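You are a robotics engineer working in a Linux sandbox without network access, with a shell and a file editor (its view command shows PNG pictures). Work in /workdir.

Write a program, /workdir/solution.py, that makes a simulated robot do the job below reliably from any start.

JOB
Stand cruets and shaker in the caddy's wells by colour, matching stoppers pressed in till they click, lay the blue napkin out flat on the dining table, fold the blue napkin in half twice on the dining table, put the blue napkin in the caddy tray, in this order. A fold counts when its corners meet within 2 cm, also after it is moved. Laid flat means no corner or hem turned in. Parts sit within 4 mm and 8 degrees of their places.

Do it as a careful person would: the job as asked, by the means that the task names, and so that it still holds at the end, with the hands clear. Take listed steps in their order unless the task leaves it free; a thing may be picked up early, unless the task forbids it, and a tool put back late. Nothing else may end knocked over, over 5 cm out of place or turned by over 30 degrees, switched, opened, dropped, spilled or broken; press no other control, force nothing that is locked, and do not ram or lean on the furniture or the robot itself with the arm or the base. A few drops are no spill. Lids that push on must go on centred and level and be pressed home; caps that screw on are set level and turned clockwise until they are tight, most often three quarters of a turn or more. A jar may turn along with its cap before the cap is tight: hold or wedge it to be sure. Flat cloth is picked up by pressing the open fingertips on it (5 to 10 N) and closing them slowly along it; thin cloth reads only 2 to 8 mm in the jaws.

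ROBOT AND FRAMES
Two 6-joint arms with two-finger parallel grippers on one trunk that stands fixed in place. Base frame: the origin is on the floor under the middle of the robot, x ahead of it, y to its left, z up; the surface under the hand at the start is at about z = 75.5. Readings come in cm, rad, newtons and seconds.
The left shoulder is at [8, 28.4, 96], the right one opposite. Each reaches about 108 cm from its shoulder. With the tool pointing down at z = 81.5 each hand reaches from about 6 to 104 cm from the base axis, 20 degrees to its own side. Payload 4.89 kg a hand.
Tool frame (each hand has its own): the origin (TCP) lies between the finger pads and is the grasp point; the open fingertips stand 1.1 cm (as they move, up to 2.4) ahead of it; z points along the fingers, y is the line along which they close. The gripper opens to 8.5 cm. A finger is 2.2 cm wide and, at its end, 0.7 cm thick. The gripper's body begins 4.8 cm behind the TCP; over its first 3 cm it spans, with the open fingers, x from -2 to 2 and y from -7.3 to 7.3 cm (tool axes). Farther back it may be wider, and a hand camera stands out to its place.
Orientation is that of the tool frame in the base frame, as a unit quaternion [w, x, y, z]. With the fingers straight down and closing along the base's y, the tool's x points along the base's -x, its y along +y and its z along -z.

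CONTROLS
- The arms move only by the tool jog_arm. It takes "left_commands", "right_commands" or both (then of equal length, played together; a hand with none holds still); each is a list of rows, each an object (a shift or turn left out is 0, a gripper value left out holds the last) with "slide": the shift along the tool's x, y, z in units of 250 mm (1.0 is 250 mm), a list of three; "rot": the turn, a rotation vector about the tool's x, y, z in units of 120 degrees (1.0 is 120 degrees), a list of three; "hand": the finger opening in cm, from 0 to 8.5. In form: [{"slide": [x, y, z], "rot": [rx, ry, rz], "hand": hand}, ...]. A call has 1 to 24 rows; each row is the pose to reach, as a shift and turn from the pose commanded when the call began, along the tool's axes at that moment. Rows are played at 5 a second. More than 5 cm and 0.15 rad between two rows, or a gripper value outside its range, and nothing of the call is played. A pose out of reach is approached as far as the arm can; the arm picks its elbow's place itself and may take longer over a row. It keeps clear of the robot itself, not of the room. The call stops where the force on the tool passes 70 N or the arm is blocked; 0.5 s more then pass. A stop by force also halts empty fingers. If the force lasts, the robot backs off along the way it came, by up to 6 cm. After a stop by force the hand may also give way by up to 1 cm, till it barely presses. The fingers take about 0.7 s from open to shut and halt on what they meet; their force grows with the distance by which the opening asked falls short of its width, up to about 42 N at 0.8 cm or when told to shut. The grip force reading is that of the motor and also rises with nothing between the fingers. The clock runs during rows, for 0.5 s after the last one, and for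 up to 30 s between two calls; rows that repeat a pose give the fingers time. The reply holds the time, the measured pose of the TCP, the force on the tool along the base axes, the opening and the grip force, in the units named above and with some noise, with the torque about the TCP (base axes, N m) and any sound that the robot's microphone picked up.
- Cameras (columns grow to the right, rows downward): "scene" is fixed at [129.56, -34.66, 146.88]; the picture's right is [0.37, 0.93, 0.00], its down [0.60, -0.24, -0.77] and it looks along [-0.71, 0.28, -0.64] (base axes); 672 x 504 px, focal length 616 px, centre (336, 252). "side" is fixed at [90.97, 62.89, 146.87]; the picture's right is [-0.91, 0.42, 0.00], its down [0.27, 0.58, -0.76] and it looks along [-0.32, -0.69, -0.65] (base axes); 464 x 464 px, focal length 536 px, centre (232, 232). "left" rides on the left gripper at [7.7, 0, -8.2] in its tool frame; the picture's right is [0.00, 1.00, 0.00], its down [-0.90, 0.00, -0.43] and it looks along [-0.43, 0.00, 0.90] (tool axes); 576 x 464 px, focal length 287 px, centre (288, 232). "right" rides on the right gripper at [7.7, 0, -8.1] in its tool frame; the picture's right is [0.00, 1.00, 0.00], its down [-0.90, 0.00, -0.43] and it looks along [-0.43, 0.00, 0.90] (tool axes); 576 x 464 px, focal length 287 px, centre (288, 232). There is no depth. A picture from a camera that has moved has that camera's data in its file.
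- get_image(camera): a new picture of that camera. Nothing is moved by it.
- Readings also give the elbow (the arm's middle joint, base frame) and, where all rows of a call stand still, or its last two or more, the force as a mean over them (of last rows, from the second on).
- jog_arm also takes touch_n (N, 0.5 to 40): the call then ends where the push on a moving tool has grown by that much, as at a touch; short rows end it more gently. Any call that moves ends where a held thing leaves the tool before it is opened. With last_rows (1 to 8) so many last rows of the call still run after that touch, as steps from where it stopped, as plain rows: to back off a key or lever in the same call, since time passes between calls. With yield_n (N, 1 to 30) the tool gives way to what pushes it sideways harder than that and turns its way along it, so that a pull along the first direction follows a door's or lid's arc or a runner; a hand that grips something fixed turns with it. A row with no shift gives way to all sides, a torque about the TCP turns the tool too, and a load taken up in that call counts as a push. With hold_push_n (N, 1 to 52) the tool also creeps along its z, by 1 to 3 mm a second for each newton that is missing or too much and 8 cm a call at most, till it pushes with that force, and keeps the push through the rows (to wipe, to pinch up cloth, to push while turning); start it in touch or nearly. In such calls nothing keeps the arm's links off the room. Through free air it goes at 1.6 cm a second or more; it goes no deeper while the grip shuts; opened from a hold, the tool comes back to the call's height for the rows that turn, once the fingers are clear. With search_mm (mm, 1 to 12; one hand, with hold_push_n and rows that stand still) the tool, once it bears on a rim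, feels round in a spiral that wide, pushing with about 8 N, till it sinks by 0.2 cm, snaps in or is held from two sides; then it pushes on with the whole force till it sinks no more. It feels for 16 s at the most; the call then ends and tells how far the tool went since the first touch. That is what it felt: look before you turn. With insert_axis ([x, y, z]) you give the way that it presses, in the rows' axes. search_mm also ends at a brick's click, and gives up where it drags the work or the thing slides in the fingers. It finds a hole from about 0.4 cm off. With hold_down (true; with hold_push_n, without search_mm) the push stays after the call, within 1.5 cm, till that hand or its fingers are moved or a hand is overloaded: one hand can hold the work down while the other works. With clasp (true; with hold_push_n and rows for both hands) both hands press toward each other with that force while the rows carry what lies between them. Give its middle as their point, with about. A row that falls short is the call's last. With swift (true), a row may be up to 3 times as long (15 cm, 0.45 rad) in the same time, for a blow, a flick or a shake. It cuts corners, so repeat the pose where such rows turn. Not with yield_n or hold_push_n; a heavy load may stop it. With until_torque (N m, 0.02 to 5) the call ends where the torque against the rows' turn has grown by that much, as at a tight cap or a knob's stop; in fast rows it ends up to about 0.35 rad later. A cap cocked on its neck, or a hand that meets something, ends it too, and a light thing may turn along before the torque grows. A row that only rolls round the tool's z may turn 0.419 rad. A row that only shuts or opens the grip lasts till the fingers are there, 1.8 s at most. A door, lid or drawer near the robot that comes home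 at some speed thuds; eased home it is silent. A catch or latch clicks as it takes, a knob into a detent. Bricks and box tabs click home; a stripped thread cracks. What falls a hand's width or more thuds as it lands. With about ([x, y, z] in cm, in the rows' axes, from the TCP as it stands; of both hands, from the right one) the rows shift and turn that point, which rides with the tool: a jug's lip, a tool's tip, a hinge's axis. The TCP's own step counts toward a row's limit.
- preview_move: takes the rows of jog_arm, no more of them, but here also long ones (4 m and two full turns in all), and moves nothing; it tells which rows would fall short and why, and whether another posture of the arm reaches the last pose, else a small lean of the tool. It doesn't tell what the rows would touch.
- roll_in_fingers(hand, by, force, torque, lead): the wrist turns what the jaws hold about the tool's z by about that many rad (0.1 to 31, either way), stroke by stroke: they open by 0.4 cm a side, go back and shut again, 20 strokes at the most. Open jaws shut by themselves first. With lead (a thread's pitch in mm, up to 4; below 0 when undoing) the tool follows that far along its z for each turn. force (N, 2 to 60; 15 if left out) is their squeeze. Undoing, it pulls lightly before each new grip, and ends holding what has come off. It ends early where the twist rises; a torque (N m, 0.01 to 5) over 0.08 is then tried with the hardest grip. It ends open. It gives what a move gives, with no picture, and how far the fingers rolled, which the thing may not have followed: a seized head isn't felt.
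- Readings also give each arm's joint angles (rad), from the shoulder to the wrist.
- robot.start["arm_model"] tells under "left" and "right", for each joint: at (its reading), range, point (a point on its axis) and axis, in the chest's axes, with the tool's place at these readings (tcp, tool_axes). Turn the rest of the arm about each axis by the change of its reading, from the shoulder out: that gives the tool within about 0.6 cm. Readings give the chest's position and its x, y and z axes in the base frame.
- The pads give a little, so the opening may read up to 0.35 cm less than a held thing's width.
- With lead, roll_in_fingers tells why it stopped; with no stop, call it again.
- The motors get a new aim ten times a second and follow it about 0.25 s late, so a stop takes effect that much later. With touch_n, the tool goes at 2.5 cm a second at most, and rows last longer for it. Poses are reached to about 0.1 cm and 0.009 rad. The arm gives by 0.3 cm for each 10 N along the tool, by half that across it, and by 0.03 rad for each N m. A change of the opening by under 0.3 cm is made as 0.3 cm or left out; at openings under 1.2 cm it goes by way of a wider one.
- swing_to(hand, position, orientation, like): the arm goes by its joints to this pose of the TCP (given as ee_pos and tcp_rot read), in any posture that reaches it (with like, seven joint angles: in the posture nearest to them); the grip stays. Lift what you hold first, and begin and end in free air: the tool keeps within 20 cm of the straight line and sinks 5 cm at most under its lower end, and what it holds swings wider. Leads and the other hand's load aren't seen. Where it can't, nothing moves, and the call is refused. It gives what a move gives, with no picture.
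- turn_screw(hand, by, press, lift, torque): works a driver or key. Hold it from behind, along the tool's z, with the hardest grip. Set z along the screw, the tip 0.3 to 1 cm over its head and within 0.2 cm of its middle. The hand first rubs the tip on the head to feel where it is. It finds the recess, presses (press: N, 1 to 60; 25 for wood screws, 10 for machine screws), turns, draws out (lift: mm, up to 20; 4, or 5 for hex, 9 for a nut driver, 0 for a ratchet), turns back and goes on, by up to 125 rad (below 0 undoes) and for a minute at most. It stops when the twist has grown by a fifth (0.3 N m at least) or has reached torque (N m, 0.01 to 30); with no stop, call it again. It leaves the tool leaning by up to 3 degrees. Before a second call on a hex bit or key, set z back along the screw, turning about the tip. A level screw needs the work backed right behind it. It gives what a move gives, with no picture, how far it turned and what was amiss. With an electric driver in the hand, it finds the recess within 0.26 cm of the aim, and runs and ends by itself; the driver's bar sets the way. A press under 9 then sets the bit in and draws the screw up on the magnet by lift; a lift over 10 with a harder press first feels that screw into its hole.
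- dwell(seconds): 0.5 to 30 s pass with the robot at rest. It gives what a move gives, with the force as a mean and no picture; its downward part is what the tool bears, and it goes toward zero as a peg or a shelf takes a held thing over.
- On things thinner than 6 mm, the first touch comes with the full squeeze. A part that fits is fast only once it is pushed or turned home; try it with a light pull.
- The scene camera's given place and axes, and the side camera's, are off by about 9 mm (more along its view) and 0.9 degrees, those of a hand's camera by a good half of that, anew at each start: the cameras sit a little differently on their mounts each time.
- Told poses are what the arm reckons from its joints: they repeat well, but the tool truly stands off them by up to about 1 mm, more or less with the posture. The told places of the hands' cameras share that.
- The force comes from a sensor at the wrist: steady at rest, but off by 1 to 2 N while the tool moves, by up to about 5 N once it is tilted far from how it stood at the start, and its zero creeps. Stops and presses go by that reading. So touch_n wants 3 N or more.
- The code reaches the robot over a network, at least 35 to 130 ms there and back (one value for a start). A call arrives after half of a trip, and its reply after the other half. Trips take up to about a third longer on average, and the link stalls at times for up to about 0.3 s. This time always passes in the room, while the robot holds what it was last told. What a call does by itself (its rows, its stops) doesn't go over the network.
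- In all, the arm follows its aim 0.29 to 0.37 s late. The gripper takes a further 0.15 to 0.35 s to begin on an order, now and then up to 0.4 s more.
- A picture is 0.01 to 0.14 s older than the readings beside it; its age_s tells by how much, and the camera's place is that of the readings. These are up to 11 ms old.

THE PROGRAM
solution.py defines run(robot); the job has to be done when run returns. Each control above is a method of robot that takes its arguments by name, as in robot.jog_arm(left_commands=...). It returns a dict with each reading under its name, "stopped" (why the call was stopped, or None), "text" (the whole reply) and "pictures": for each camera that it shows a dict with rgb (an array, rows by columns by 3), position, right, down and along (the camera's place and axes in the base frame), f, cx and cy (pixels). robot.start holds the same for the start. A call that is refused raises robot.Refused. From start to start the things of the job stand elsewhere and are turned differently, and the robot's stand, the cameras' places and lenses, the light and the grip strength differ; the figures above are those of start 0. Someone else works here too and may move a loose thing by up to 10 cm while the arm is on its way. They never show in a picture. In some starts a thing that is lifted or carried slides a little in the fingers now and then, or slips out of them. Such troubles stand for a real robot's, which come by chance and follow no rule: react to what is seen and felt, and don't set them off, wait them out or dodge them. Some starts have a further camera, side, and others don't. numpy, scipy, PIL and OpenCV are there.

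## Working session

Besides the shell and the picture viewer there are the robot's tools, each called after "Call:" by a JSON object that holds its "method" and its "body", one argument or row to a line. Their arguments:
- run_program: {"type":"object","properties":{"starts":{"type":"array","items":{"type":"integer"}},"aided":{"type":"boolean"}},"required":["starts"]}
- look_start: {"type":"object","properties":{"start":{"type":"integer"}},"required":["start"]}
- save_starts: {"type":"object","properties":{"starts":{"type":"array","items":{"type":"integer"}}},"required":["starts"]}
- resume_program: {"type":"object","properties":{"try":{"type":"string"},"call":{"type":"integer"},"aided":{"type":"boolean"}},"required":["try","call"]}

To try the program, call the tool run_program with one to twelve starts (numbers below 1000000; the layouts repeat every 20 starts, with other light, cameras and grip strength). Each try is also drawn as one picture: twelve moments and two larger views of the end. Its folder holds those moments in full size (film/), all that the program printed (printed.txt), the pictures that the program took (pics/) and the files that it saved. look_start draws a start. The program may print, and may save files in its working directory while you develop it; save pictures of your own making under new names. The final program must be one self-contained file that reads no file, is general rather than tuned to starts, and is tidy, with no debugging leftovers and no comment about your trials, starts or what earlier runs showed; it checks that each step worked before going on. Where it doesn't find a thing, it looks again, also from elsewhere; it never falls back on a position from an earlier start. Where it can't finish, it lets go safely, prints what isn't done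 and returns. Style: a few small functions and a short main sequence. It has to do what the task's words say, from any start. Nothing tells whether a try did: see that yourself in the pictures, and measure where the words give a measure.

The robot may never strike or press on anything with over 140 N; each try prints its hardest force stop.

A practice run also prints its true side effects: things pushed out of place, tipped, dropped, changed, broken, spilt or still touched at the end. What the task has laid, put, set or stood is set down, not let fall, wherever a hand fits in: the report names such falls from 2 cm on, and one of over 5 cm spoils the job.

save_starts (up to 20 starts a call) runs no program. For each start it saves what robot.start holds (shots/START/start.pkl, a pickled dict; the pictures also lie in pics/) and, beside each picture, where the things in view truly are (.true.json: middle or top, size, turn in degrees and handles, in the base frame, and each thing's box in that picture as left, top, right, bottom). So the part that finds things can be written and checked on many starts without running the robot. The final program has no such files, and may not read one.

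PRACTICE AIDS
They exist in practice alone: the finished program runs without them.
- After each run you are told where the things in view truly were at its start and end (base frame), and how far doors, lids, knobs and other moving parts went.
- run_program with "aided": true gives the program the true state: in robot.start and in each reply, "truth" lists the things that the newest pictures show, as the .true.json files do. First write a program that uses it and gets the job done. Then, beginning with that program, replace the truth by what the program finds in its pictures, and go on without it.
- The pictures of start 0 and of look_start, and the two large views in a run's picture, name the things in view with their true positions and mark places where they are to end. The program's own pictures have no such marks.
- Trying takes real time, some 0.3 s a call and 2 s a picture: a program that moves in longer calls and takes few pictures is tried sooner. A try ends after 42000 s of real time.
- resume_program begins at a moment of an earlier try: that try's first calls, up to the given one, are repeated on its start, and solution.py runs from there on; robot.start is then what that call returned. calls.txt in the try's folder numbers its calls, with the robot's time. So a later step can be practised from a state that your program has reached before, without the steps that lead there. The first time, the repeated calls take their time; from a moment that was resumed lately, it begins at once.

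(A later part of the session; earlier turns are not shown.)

Call:
{"method": "run_program", "body": {
  "starts": [0,2,3,4,5,6,7,8,9,10,14,15],
  "aided": true
}}

```text
start 0: the program ran to its end; ended at 833 s after 360 calls; force stops 0; side effects: none; picture: runs/037_start0/film.png
truly, at the start (base frame, cm): table caddy middle [66.0, -36.0, 77.0], turned -90.0 degrees; soy cruet middle [63.3, 21.5, 80.0], turned -90.0 degrees; vinegar cruet middle [70.8, 30.5, 80.0], turned -90.0 degrees; chili cruet middle [70.8, 21.5, 80.0], turned -90.0 degrees; sesame shaker middle [63.3, 30.5, 79.2], turned -90.0 degrees; black stopper middle [55.8, 31.6, 77.0], turned -90.0 degrees; white stopper middle [55.8, 20.6, 77.0], turned -90.0 degrees; red stopper middle [55.8, 26.1, 77.0], turned -90.0 degrees; blue napkin middle [66.5, -2.9, 77.4], its own corners [[57.6, -9.1, 75.7], [60.0, -0.1, 75.6], [64.3, 11.3, 77.3], [77.2, -8.7, 75.6]], 33% lying open; dining table top [85.0, -5.0, 75.5], turned 90.0 degrees; caddy tray top [62.9, -36.0, 76.1], turned -90.0 degrees; yellow drying tray middle [62.8, 26.0, 76.0], turned -90.0 degrees
truly, at the end (base frame, cm): table caddy middle [66.0, -36.0, 77.0], turned -90.0 degrees; soy cruet middle [76.3, -28.2, 80.1], turned -90.0 degrees; vinegar cruet middle [76.3, -33.3, 80.1], turned -91.0 degrees; chili cruet middle [76.3, -38.6, 80.1], turned -90.0 degrees; sesame shaker middle [76.3, -43.8, 79.3], turned -90.0 degrees; black stopper middle [76.3, -28.2, 84.3], turned -91.0 degrees; white stopper middle [76.3, -33.3, 84.3], turned -90.0 degrees; red stopper middle [76.3, -38.6, 84.3], turned -91.0 degrees; blue napkin middle [62.0, -36.6, 76.4], its own corners [[54.7, -43.9, 76.2], [55.7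, -43.3, 76.4], [55.7, -42.9, 76.6], [54.7, -43.7, 76.2]], 26% lying open; dining table top [85.0, -5.0, 75.5], turned 90.0 degrees; caddy tray top [62.9, -36.0, 76.1], turned -90.0 degrees; yellow drying tray middle [62.8, 26.0, 76.0], turned -90.0 degrees

start 2: the program ran to its end; ended at 738 s after 329 calls; force stops 0; side effects: none; picture: runs/037_start2/film.png
truly, at the start (base frame, cm): table caddy middle [76.0, -36.0, 77.0], turned -90.0 degrees; soy cruet middle [74.6, 22.7, 80.0], turned -91.0 degrees; vinegar cruet middle [82.2, 31.7, 80.0], turned -91.0 degrees; chili cruet middle [82.1, 22.7, 80.0], turned -91.0 degrees; sesame shaker middle [74.7, 31.7, 79.2], turned -91.0 degrees; black stopper middle [67.2, 32.8, 77.0], turned -91.0 degrees; white stopper middle [67.1, 21.8, 77.0], turned -91.0 degrees; red stopper middle [67.2, 27.3, 77.0], turned -91.0 degrees; blue napkin middle [76.5, -2.9, 77.4], its own corners [[67.6, -9.1, 75.7], [70.0, -0.1, 75.6], [74.3, 11.3, 77.3], [87.2, -8.7, 75.6]], 33% lying open; dining table top [95.0, -5.0, 75.5], turned 90.0 degrees; caddy tray top [72.9, -36.0, 76.1], turned -90.0 degrees; yellow drying tray middle [74.2, 27.2, 76.0], turned -91.0 degrees
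truly, at the end (base frame, cm): table caddy middle [76.3, -35.4, 77.0], turned -92.0 degrees; soy cruet middle [86.8, -28.0, 80.1], turned -93.0 degrees; vinegar cruet middle [86.7, -33.2, 80.1], turned -92.0 degrees; chili cruet middle [86.4, -38.4, 80.1], turned -91.0 degrees; sesame shaker middle [86.2, -43.6, 79.3], turned -92.0 degrees; black stopper middle [72.3, 25.5, 77.0], turned 172.0 degrees; white stopper middle [86.7, -33.2, 84.3], turned -92.0 degrees; red stopper middle [86.4, -38.4, 84.3], turned -94.0 degrees; blue napkin middle [76.5, -2.9, 77.4], its own corners [[67.6, -9.1, 75.7], [70.0, -0.1, 75.6], [74.3, 11.3, 77.3], [87.2, -8.7, 75.6]], 33% lying open; dining table top [95.0, -5.0, 75.5], turned 90.0 degrees; caddy tray top [73.2, -35.3, 76.1], turned -92.0 degrees; yellow drying tray middle [74.2, 27.2, 76.0], turned -91.0 degrees
Stopped because the black stopper was not found. Not done: bottles in their wells and stoppered; napkin laid flat; napkin folded twice; napkin in the caddy.

start 3: the program ran to its end; ended at 781 s after 358 calls; force stops 0; side effects: none; picture: runs/037_start3/film.png
truly, at the start (base frame, cm): table caddy middle [65.7, -36.7, 77.0], turned -91.0 degrees; soy cruet middle [63.9, 22.6, 80.0], turned -102.0 degrees; vinegar cruet middle [73.2, 29.8, 80.0], turned -102.0 degrees; chili cruet middle [71.3, 21.0, 80.0], turned -102.0 degrees; sesame shaker middle [65.8, 31.4, 79.2], turned -102.0 degrees; black stopper middle [58.7, 34.0, 77.0], turned -102.0 degrees; white stopper middle [56.4, 23.2, 77.0], turned -102.0 degrees; red stopper middle [57.6, 28.6, 77.0], turned -102.0 degrees; blue napkin middle [66.5, -2.9, 77.4], its own corners [[57.6, -9.1, 75.7], [60.0, -0.1, 75.6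], [64.3, 11.3, 77.3], [77.2, -8.7, 75.6]], 33% lying open; dining table top [85.0, -5.0, 75.5], turned 90.0 degrees; caddy tray top [62.6, -36.6, 76.1], turned -91.0 degrees; yellow drying tray middle [64.4, 27.1, 76.0], turned -102.0 degrees
truly, at the end (base frame, cm): table caddy middle [61.8, -33.5, 77.0], turned -94.0 degrees; soy cruet middle [72.5, -26.4, 80.1], turned -105.0 degrees; vinegar cruet middle [72.2, -31.6, 80.1], turned -105.0 degrees; chili cruet middle [65.5, -24.8, 79.5], turned -116.0 degrees; sesame shaker middle [71.5, -42.0, 79.3], turned -106.0 degrees; black stopper middle [58.7, 34.0, 77.0], turned -102.0 degrees; white stopper middle [72.2, -31.6, 84.3], turned -103.0 degrees; red stopper middle [65.7, -21.1, 81.5], turned -116.0 degrees; blue napkin middle [66.5, -2.9, 77.4], its own corners [[57.6, -9.1, 75.7], [60.0, -0.1, 75.6], [64.3, 11.3, 77.3], [77.2, -8.7, 75.6]], 33% lying open; dining table top [85.0, -5.0, 75.5], turned 90.0 degrees; caddy tray top [58.7, -33.3, 76.1], turned -94.0 degrees; yellow drying tray middle [64.4, 27.1, 76.0], turned -102.0 degrees
Stopped because the red stopper was not found. Not done: bottles in their wells and stoppered; napkin laid flat; napkin folded twice; napkin in the caddy.

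start 4: the program ran to its end; ended at 1370 s after 543 calls; force stops 0; side effects: none; picture: runs/037_start4/film.png
truly, at the start (base frame, cm): table caddy middle [65.8, -36.9, 77.0], turned -92.0 degrees; soy cruet middle [65.0, 22.8, 80.0], turned -93.0 degrees; vinegar cruet middle [72.9, 31.5, 80.0], turned -93.0 degrees; chili cruet middle [72.5, 22.5, 80.0], turned -93.0 degrees; sesame shaker middle [65.4, 31.8, 79.2], turned -93.0 degrees; black stopper middle [57.9, 33.2, 77.0], turned -93.0 degrees; white stopper middle [57.4, 22.2, 77.0], turned -93.0 degrees; red stopper middle [57.7, 27.7, 77.0], turned -93.0 degrees; blue napkin middle [66.5, -2.9, 77.4], its own corners [[57.6, -9.1, 75.7], [60.0, -0.1, 75.6], [64.3, 11.3, 77.3], [77.2, -8.7, 75.6]], 33% lying open; dining table top [85.0, -5.0, 75.5], turned 90.0 degrees; caddy tray top [62.7, -36.8, 76.1], turned -92.0 degrees; yellow drying tray middle [64.7, 27.4, 76.0], turned -93.0 degrees
truly, at the end (base frame, cm): table caddy middle [65.7, -36.4, 77.0], turned -92.0 degrees; soy cruet middle [76.3, -29.0, 80.1], turned -94.0 degrees; vinegar cruet middle [76.0, -34.3, 80.1], turned -98.0 degrees; chili cruet middle [75.8, -39.4, 80.1], turned -93.0 degrees; sesame shaker middle [75.5, -44.7, 79.3], turned -99.0 degrees; black stopper middle [76.3, -29.0, 84.3], turned -98.0 degrees; white stopper middle [76.0, -34.3, 84.3], turned -114.0 degrees; red stopper middle [75.9, -39.4, 84.4], turned -96.0 degrees; blue napkin middle [60.3, -38.3, 76.6], its own corners [[53.3, -44.5, 77.6], [53.9, -43.2, 77.8], [53.8, -43.2, 78.2], [52.9, -44.6, 77.6]], 26% lying open; dining table top [85.0, -5.0, 75.5], turned 90.0 degrees; caddy tray top [62.6, -36.3, 76.1], turned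 -92.0 degrees; yellow drying tray middle [64.9, 27.2, 76.0], turned -91.0 degrees

start 5: the program crashed; ended at 1937 s after 778 calls; force stops 0; side effects: none; picture: runs/037_start5/film.png
truly, at the start (base frame, cm): table caddy middle [64.9, -42.2, 77.0], turned -93.0 degrees; soy cruet middle [63.0, 17.6, 80.0], turned -96.0 degrees; vinegar cruet middle [71.4, 25.8, 80.0], turned -96.0 degrees; chili cruet middle [70.5, 16.9, 80.0], turned -96.0 degrees; sesame shaker middle [63.9, 26.6, 79.2], turned -96.0 degrees; black stopper middle [56.5, 28.3, 77.0], turned -96.0 degrees; white stopper middle [55.4, 17.4, 77.0], turned -96.0 degrees; red stopper middle [56.0, 22.9, 77.0], turned -96.0 degrees; blue napkin middle [66.5, -7.9, 77.4], its own corners [[57.6, -14.1, 75.7], [60.0, -5.1, 75.6], [64.3, 6.3, 77.3], [77.2, -13.7, 75.6]], 33% lying open; dining table top [85.0, -10.0, 75.5], turned 90.0 degrees; caddy tray top [61.8, -42.1, 76.1], turned -93.0 degrees; yellow drying tray middle [62.9, 22.2, 76.0], turned -96.0 degrees
truly, at the end (base frame, cm): table caddy middle [65.0, -42.2, 77.0], turned -93.0 degrees; soy cruet middle [75.5, -34.8, 80.1], turned -100.0 degrees; vinegar cruet middle [75.3, -40.0, 80.1], turned -99.0 degrees; chili cruet middle [75.1, -45.3, 80.1], turned -98.0 degrees; sesame shaker middle [74.8, -50.5, 79.3], turned -99.0 degrees; black stopper middle [75.5, -34.8, 84.3], turned -99.0 degrees; white stopper middle [75.3, -40.0, 84.3], turned -98.0 degrees; red stopper middle [75.1, -45.3, 84.3], turned -99.0 degrees; blue napkin middle [51.9, -18.5, 76.2], its own corners [[42.4, -27.5, 75.4], [42.0, -27.0, 75.3], [57.9, -25.8, 75.6], [59.5, -24.6, 75.6]], 33% lying open; dining table top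 [85.0, -10.0, 75.5], turned 90.0 degrees; caddy tray top [61.9, -42.1, 76.1], turned -93.0 degrees; yellow drying tray middle [62.9, 22.2, 76.0], turned -96.0 degrees
Stopped because an arm did not get to where it was sent. Not done: napkin folded twice; napkin in the caddy.
Traceback (most recent call last):
  File "solution.py", line 1162, in run
    try: _run(robot)
         ~~~~^^^^^^^
  File "solution.py", line 1095, in run
    park(bot, *HANDS)
    ~~~~^^^^^^^^^^^^^
  File "solution.py", line 506, in park
    bot.go(hand, Aim(z=max(bot.height(hand), 16)), Aim(rest, 22, 0, UPRIGHT, OPEN))
    ~~~~~~^^^^^^^^^^^^^^^^^^^^^^^^^^^^^^^^^^^^^^^^^^^^^^^^^^^^^^^^^^^^^^^^^^^^^^^^^
  File "solution.py", line 185, in go
    return self.move({hand: aims}, **options)
           ~~~~~~~~~^^^^^^^^^^^^^^^^^^^^^^^^^
  File "solution.py", line 181, in move
    require(lag < 2 or 'hold_push_n' in options, 'an arm did not get to where it was sent')
    ~~~~~~~^^^^^^^^^^^^^^^^^^^^^^^^^^^^^^^^^^^^^^^^^^^^^^^^^^^^^^^^^^^^^^^^^^^^^^^^^^^^^^^^
  File "solution.py", line 35, in require
    raise Trouble(complaint)
<run_path>.Trouble: an arm did not get to where it was sent

start 6: the program ran to its end; ended at 3176 s after 1208 calls; force stops 0; side effects: none; picture: runs/037_start6/film.png
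truly, at the start (base frame, cm): table caddy middle [65.4, -36.8, 77.0], turned -88.0 degrees; soy cruet middle [66.0, 21.6, 80.0], turned -77.0 degrees; vinegar cruet middle [71.4, 32.0, 80.0], turned -77.0 degrees; chili cruet middle [73.4, 23.2, 80.0], turned -77.0 degrees; sesame shaker middle [64.1, 30.3, 79.2], turned -77.0 degrees; black stopper middle [56.5, 29.7, 77.0], turned -77.0 degrees; white stopper middle [58.9, 18.9, 77.0], turned -77.0 degrees; red stopper middle [57.7, 24.3, 77.0], turned -77.0 degrees; blue napkin middle [66.5, -2.9, 77.4], its own corners [[57.6, -9.1, 75.7], [60.0, -0.1, 75.6], [64.3, 11.3, 77.3], [77.2, -8.7, 75.6]], 33% lying open; dining table top [85.0, -5.0, 75.5], turned 90.0 degrees; caddy tray top [62.3, -36.9, 76.1], turned -88.0 degrees; yellow drying tray middle [64.6, 25.8, 76.0], turned -77.0 degrees
truly, at the end (base frame, cm): table caddy middle [65.5, -36.8, 77.0], turned -88.0 degrees; soy cruet middle [75.4, -28.7, 80.1], turned -76.0 degrees; vinegar cruet middle [75.6, -33.8, 80.1], turned -76.0 degrees; chili cruet middle [75.8, -39.1, 80.1], turned -77.0 degrees; sesame shaker middle [76.0, -44.3, 79.3], turned -75.0 degrees; black stopper middle [75.4, -28.7, 84.3], turned -79.0 degrees; white stopper middle [75.6, -33.8, 84.3], turned -76.0 degrees; red stopper middle [75.8, -39.1, 84.3], turned -76.0 degrees; blue napkin middle [65.6, -8.4, 76.0], its own corners [[52.9, -15.8, 77.3], [54.6, 3.2, 76.3], [74.2, 6.2, 75.7], [75.9, -17.8, 75.6]], 70% lying open; dining table top [85.0, -5.0, 75.5], turned 90.0 degrees; caddy tray top [62.4, -36.9, 76.1], turned -88.0 degrees; yellow drying tray middle [64.6, 25.8, 76.0], turned -77.0 degrees
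Stopped because the napkin does not lie flat. Not done: napkin laid flat; napkin folded twice; napkin in the caddy.

start 7: the program ran to its end; ended at 1033 s after 428 calls; force stops 0; side effects: none; picture: runs/037_start7/film.png
truly, at the start (base frame, cm): table caddy middle [69.8, -31.9, 77.0], turned -91.0 degrees; soy cruet middle [71.5, 26.7, 80.0], turned -86.0 degrees; vinegar cruet middle [78.4, 36.2, 80.0], turned -86.0 degrees; chili cruet middle [79.0, 27.2, 80.0], turned -86.0 degrees; sesame shaker middle [70.9, 35.7, 79.2], turned -86.0 degrees; black stopper middle [63.3, 36.2, 77.0], turned -86.0 degrees; white stopper middle [64.1, 25.2, 77.0], turned -86.0 degrees; red stopper middle [63.7, 30.7, 77.0], turned -86.0 degrees; blue napkin middle [71.5, 2.1, 77.4], its own corners [[62.6, -4.1, 75.7], [65.0, 4.9, 75.6], [69.3, 16.3, 77.3], [82.2, -3.7, 75.6]], 33% lying open; dining table top [90.0, 0.0, 75.5], turned 90.0 degrees; caddy tray top [66.7, -31.9, 76.1], turned -91.0 degrees; yellow drying tray middle [70.7, 31.2, 76.0], turned -86.0 degrees
truly, at the end (base frame, cm): table caddy middle [70.4, -31.2, 77.0], turned -94.0 degrees; soy cruet middle [81.1, -24.1, 80.1], turned -90.0 degrees; vinegar cruet middle [80.7, -29.3, 80.1], turned -90.0 degrees; chili cruet middle [80.5, -34.5, 80.1], turned -88.0 degrees; sesame shaker middle [80.1, -39.8, 79.3], turned -88.0 degrees; black stopper middle [81.1, -24.1, 84.3], turned -91.0 degrees; white stopper middle [80.7, -29.3, 84.3], turned -90.0 degrees; red stopper middle [80.5, -34.5, 84.3], turned -105.0 degrees; blue napkin middle [64.6, -33.1, 76.6], its own corners [[57.6, -39.2, 78.1], [58.1, -37.8, 78.0], [58.2, -37.6, 78.0], [57.1, -38.9, 78.3]],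 25% lying open; dining table top [90.0, 0.0, 75.5], turned 90.0 degrees; caddy tray top [67.3, -31.0, 76.1], turned -94.0 degrees; yellow drying tray middle [70.7, 31.2, 76.0], turned -86.0 degrees

start 8: the program ran to its end; ended at 887 s after 373 calls; force stops 0; side effects: none; picture: runs/037_start8/film.png
truly, at the start (base frame, cm): table caddy middle [76.0, -41.0, 77.0], turned -90.0 degrees; soy cruet middle [76.2, 16.9, 80.0], turned -94.0 degrees; vinegar cruet middle [84.3, 25.4, 80.0], turned -94.0 degrees; chili cruet middle [83.7, 16.4, 80.0], turned -94.0 degrees; sesame shaker middle [76.8, 25.9, 79.2], turned -94.0 degrees; black stopper middle [69.3, 27.3, 77.0], turned -94.0 degrees; white stopper middle [68.7, 16.4, 77.0], turned -94.0 degrees; red stopper middle [69.0, 21.9, 77.0], turned -94.0 degrees; blue napkin middle [76.5, -7.9, 77.4], its own corners [[67.6, -14.1, 75.7], [70.0, -5.1, 75.6], [74.3, 6.3, 77.3], [87.2, -13.7, 75.6]], 33% lying open; dining table top [95.0, -10.0, 75.5], turned 90.0 degrees; caddy tray top [72.9, -41.0, 76.1], turned -90.0 degrees; yellow drying tray middle [76.0, 21.4, 76.0], turned -94.0 degrees
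truly, at the end (base frame, cm): table caddy middle [76.1, -40.9, 77.0], turned -90.0 degrees; soy cruet middle [86.3, -33.1, 80.1], turned -93.0 degrees; vinegar cruet middle [86.4, -38.3, 80.1], turned -96.0 degrees; chili cruet middle [86.3, -43.6, 80.1], turned -93.0 degrees; sesame shaker middle [86.4, -48.7, 79.3], turned -96.0 degrees; black stopper middle [86.3, -33.1, 84.3], turned -94.0 degrees; white stopper middle [86.4, -38.3, 84.3], turned -94.0 degrees; red stopper middle [86.3, -43.6, 84.3], turned -94.0 degrees; blue napkin middle [71.7, -42.1, 76.4], its own corners [[65.0, -49.1, 76.3], [65.4, -48.7, 76.4], [65.3, -48.6, 76.4], [65.0, -49.3, 76.2]], 26% lying open; dining table top [95.0, -10.0, 75.5], turned 90.0 degrees; caddy tray top [73.0, -40.9, 76.1], turned -90.0 degrees; yellow drying tray middle [76.0, 21.4, 76.0], turned -94.0 degrees

start 9: the program ran to its end; ended at 764 s after 355 calls; force stops 0; side effects: none; picture: runs/037_start9/film.png
truly, at the start (base frame, cm): table caddy middle [64.9, -46.1, 77.0], turned -90.0 degrees; soy cruet middle [65.6, 12.5, 80.0], turned -87.0 degrees; vinegar cruet middle [72.7, 21.9, 80.0], turned -87.0 degrees; chili cruet middle [73.1, 12.9, 80.0], turned -87.0 degrees; sesame shaker middle [65.2, 21.5, 79.2], turned -87.0 degrees; black stopper middle [57.6, 22.1, 77.0], turned -87.0 degrees; white stopper middle [58.2, 11.1, 77.0], turned -87.0 degrees; red stopper middle [57.9, 16.6, 77.0], turned -87.0 degrees; blue napkin middle [66.5, -12.9, 77.4], its own corners [[57.6, -19.1, 75.7], [60.0, -10.1, 75.6], [64.3, 1.3, 77.3], [77.2, -18.7, 75.6]], 33% lying open; dining table top [85.0, -15.0, 75.5], turned 90.0 degrees; caddy tray top [61.8, -46.1, 76.1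], turned -90.0 degrees; yellow drying tray middle [64.9, 17.0, 76.0], turned -87.0 degrees
truly, at the end (base frame, cm): table caddy middle [64.9, -46.1, 77.0], turned -90.0 degrees; soy cruet middle [65.6, 12.5, 80.0], turned -87.0 degrees; vinegar cruet middle [72.7, 21.9, 80.0], turned -87.0 degrees; chili cruet middle [73.1, 12.9, 80.0], turned -87.0 degrees; sesame shaker middle [65.2, 21.5, 79.2], turned -87.0 degrees; black stopper middle [57.6, 22.1, 77.0], turned -87.0 degrees; white stopper middle [58.2, 11.1, 77.0], turned -87.0 degrees; red stopper middle [57.9, 16.6, 77.0], turned -87.0 degrees; blue napkin middle [66.5, -12.9, 77.4], its own corners [[57.6, -19.1, 75.7], [60.0, -10.1, 75.6], [64.3, 1.3, 77.3], [77.2, -18.7, 75.6]], 33% lying open; dining table top [85.0, -15.0, 75.5], turned 90.0 degrees; caddy tray top [61.8, -46.1, 76.1], turned -90.0 degrees; yellow drying tray middle [64.9, 17.0, 76.0], turned -87.0 degrees
Stopped because each hand needs marks on its own side. Not done: bottles in their wells and stoppered; napkin laid flat; napkin folded twice; napkin in the caddy.

start 10: the program ran to its end; ended at 1173 s after 485 calls; force stops 0; side effects: none; picture: runs/037_start10/film.png
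truly, at the start (base frame, cm): table caddy middle [65.6, -37.1, 77.0], turned -93.0 degrees; soy cruet middle [62.7, 21.8, 80.0], turned -93.0 degrees; vinegar cruet middle [70.7, 30.4, 80.0], turned -93.0 degrees; chili cruet middle [70.2, 21.4, 80.0], turned -93.0 degrees; sesame shaker middle [63.2, 30.8, 79.2], turned -93.0 degrees; black stopper middle [55.8, 32.2, 77.0], turned -93.0 degrees; white stopper middle [55.2, 21.3, 77.0], turned -93.0 degrees; red stopper middle [55.5, 26.7, 77.0], turned -93.0 degrees; blue napkin middle [66.5, -2.9, 77.4], its own corners [[57.6, -9.1, 75.7], [60.0, -0.1, 75.6], [64.3, 11.3, 77.3], [77.2, -8.7, 75.6]], 33% lying open; dining table top [85.0, -5.0, 75.5], turned 90.0 degrees; caddy tray top [62.5, -37.0, 76.1], turned -93.0 degrees; yellow drying tray middle [62.5, 26.3, 76.0], turned -93.0 degrees
truly, at the end (base frame, cm): table caddy middle [65.6, -37.1, 77.0], turned -93.0 degrees; soy cruet middle [76.2, -29.8, 80.1], turned -97.0 degrees; vinegar cruet middle [76.0, -35.0, 80.1], turned -98.0 degrees; chili cruet middle [75.7, -40.3, 80.1], turned -96.0 degrees; sesame shaker middle [75.5, -45.4, 79.3], turned -100.0 degrees; black stopper middle [76.2, -29.8, 84.3], turned -90.0 degrees; white stopper middle [76.0, -35.0, 84.3], turned -127.0 degrees; red stopper middle [75.7, -40.3, 84.3], turned -98.0 degrees; blue napkin middle [60.2, -38.2, 76.6], its own corners [[53.5, -44.7, 77.7], [54.5, -44.0, 78.2], [54.4, -43.3, 78.5], [52.6, -44.5, 78.3]], 27% lying open; dining table top [85.0, -5.0, 75.5], turned 90.0 degrees; caddy tray top [62.6, -36.9, 76.1], turned -93.0 degrees; yellow drying tray middle [62.5, 26.3, 76.0], turned -93.0 degrees

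start 14: the program ran to its end; ended at 855 s after 374 calls; force stops 0; side effects: none; picture: runs/037_start14/film.png
truly, at the start (base frame, cm): table caddy middle [66.0, -36.0, 77.0], turned -90.0 degrees; soy cruet middle [64.7, 21.7, 80.0], turned -102.0 degrees; vinegar cruet middle [73.9, 28.9, 80.0], turned -102.0 degrees; chili cruet middle [72.0, 20.1, 80.0], turned -102.0 degrees; sesame shaker middle [66.6, 30.5, 79.2], turned -102.0 degrees; black stopper middle [59.4, 33.1, 77.0], turned -102.0 degrees; white stopper middle [57.1, 22.4, 77.0], turned -102.0 degrees; red stopper middle [58.3, 27.7, 77.0], turned -102.0 degrees; blue napkin middle [66.5, -2.9, 77.4], its own corners [[57.6, -9.1, 75.7], [60.0, -0.1, 75.6], [64.3, 11.3, 77.3], [77.2, -8.7, 75.6]], 33% lying open; dining table top [85.0, -5.0, 75.5], turned 90.0 degrees; caddy tray top [62.9, -36.0, 76.1], turned -90.0 degrees; yellow drying tray middle [65.1, 26.2, 76.0], turned -102.0 degrees
truly, at the end (base frame, cm): table caddy middle [66.1, -35.9, 77.0], turned -90.0 degrees; soy cruet middle [76.4, -28.1, 80.1], turned -102.0 degrees; vinegar cruet middle [76.4, -33.3, 80.1], turned -102.0 degrees; chili cruet middle [76.3, -38.5, 80.1], turned -103.0 degrees; sesame shaker middle [76.4, -43.7, 79.3], turned -103.0 degrees; black stopper middle [76.4, -28.1, 84.3], turned -103.0 degrees; white stopper middle [76.4, -33.3, 84.3], turned -104.0 degrees; red stopper middle [76.3, -38.5, 84.3], turned -102.0 degrees; blue napkin middle [61.9, -37.1, 76.4], its own corners [[54.9, -43.9, 76.3], [55.1, -43.4, 76.7], [55.3, -43.3, 76.8], [54.8, -43.7, 76.2]], 26% lying open; dining table top [85.0, -5.0, 75.5], turned 90.0 degrees; caddy tray top [63.0, -35.9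, 76.1], turned -90.0 degrees; yellow drying tray middle [65.1, 26.2, 76.0], turned -102.0 degrees

start 15: the program crashed; ended at 739 s after 313 calls; force stops 0; side effects: none; picture: runs/037_start15/film.png
truly, at the start (base frame, cm): table caddy middle [65.0, -47.3, 77.0], turned -85.0 degrees; soy cruet middle [65.5, 12.3, 80.0], turned -93.0 degrees; vinegar cruet middle [73.3, 21.0, 80.0], turned -93.0 degrees; chili cruet middle [72.9, 12.0, 80.0], turned -93.0 degrees; sesame shaker middle [65.9, 21.3, 79.2], turned -93.0 degrees; black stopper middle [58.4, 22.6, 77.0], turned -93.0 degrees; white stopper middle [57.9, 11.7, 77.0], turned -93.0 degrees; red stopper middle [58.2, 17.2, 77.0], turned -93.0 degrees; blue napkin middle [66.5, -12.8, 77.4], its own corners [[57.6, -19.1, 75.7], [60.0, -10.1, 75.6], [64.3, 1.4, 77.3], [77.2, -18.6, 75.6]], 33% lying open; dining table top [85.0, -15.0, 75.5], turned 90.0 degrees; caddy tray top [61.9, -47.6, 76.1], turned -85.0 degrees; yellow drying tray middle [65.2, 16.8, 76.0], turned -93.0 degrees
truly, at the end (base frame, cm): table caddy middle [65.2, -47.1, 77.0], turned -86.0 degrees; soy cruet middle [74.9, -38.7, 80.1], turned -118.0 degrees; vinegar cruet middle [75.2, -43.8, 80.1], turned -89.0 degrees; chili cruet middle [75.6, -49.0, 80.1], turned -88.0 degrees; sesame shaker middle [75.9, -54.3, 79.3], turned -89.0 degrees; black stopper middle [74.9, -38.7, 84.3], turned -90.0 degrees; white stopper middle [75.2, -43.8, 84.3], turned -105.0 degrees; red stopper middle [75.6, -49.0, 84.3], turned -104.0 degrees; blue napkin middle [51.8, -21.8, 76.0], its own corners [[41.7, -29.4, 75.4], [58.2, -28.0, 75.8], [55.8, -29.9, 75.7], [41.9, -28.9, 75.1]], 32% lying open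; dining table top [85.0, -15.0, 75.5], turned 90.0 degrees; caddy tray top [62.1, -47.3, 76.1], turned -86.0 degrees; yellow drying tray middle [65.2, 16.8, 76.0], turned -93.0 degrees
Stopped because an arm did not get to where it was sent. Not done: napkin folded twice; napkin in the caddy.
Traceback (most recent call last):
  File "solution.py", line 1162, in run
    try: _run(robot)
         ~~~~^^^^^^^
  File "solution.py", line 1095, in run
    park(bot, *HANDS)
    ~~~~^^^^^^^^^^^^^
  File "solution.py", line 506, in park
    bot.go(hand, Aim(z=max(bot.height(hand), 16)), Aim(rest, 22, 0, UPRIGHT, OPEN))
    ~~~~~~^^^^^^^^^^^^^^^^^^^^^^^^^^^^^^^^^^^^^^^^^^^^^^^^^^^^^^^^^^^^^^^^^^^^^^^^^
  File "solution.py", line 185, in go
    return self.move({hand: aims}, **options)
           ~~~~~~~~~^^^^^^^^^^^^^^^^^^^^^^^^^
  File "solution.py", line 181, in move
    require(lag < 2 or 'hold_push_n' in options, 'an arm did not get to where it was sent')
    ~~~~~~~^^^^^^^^^^^^^^^^^^^^^^^^^^^^^^^^^^^^^^^^^^^^^^^^^^^^^^^^^^^^^^^^^^^^^^^^^^^^^^^^
  File "solution.py", line 35, in require
    raise Trouble(complaint)
<run_path>.Trouble: an arm did not get to where it was sent
```

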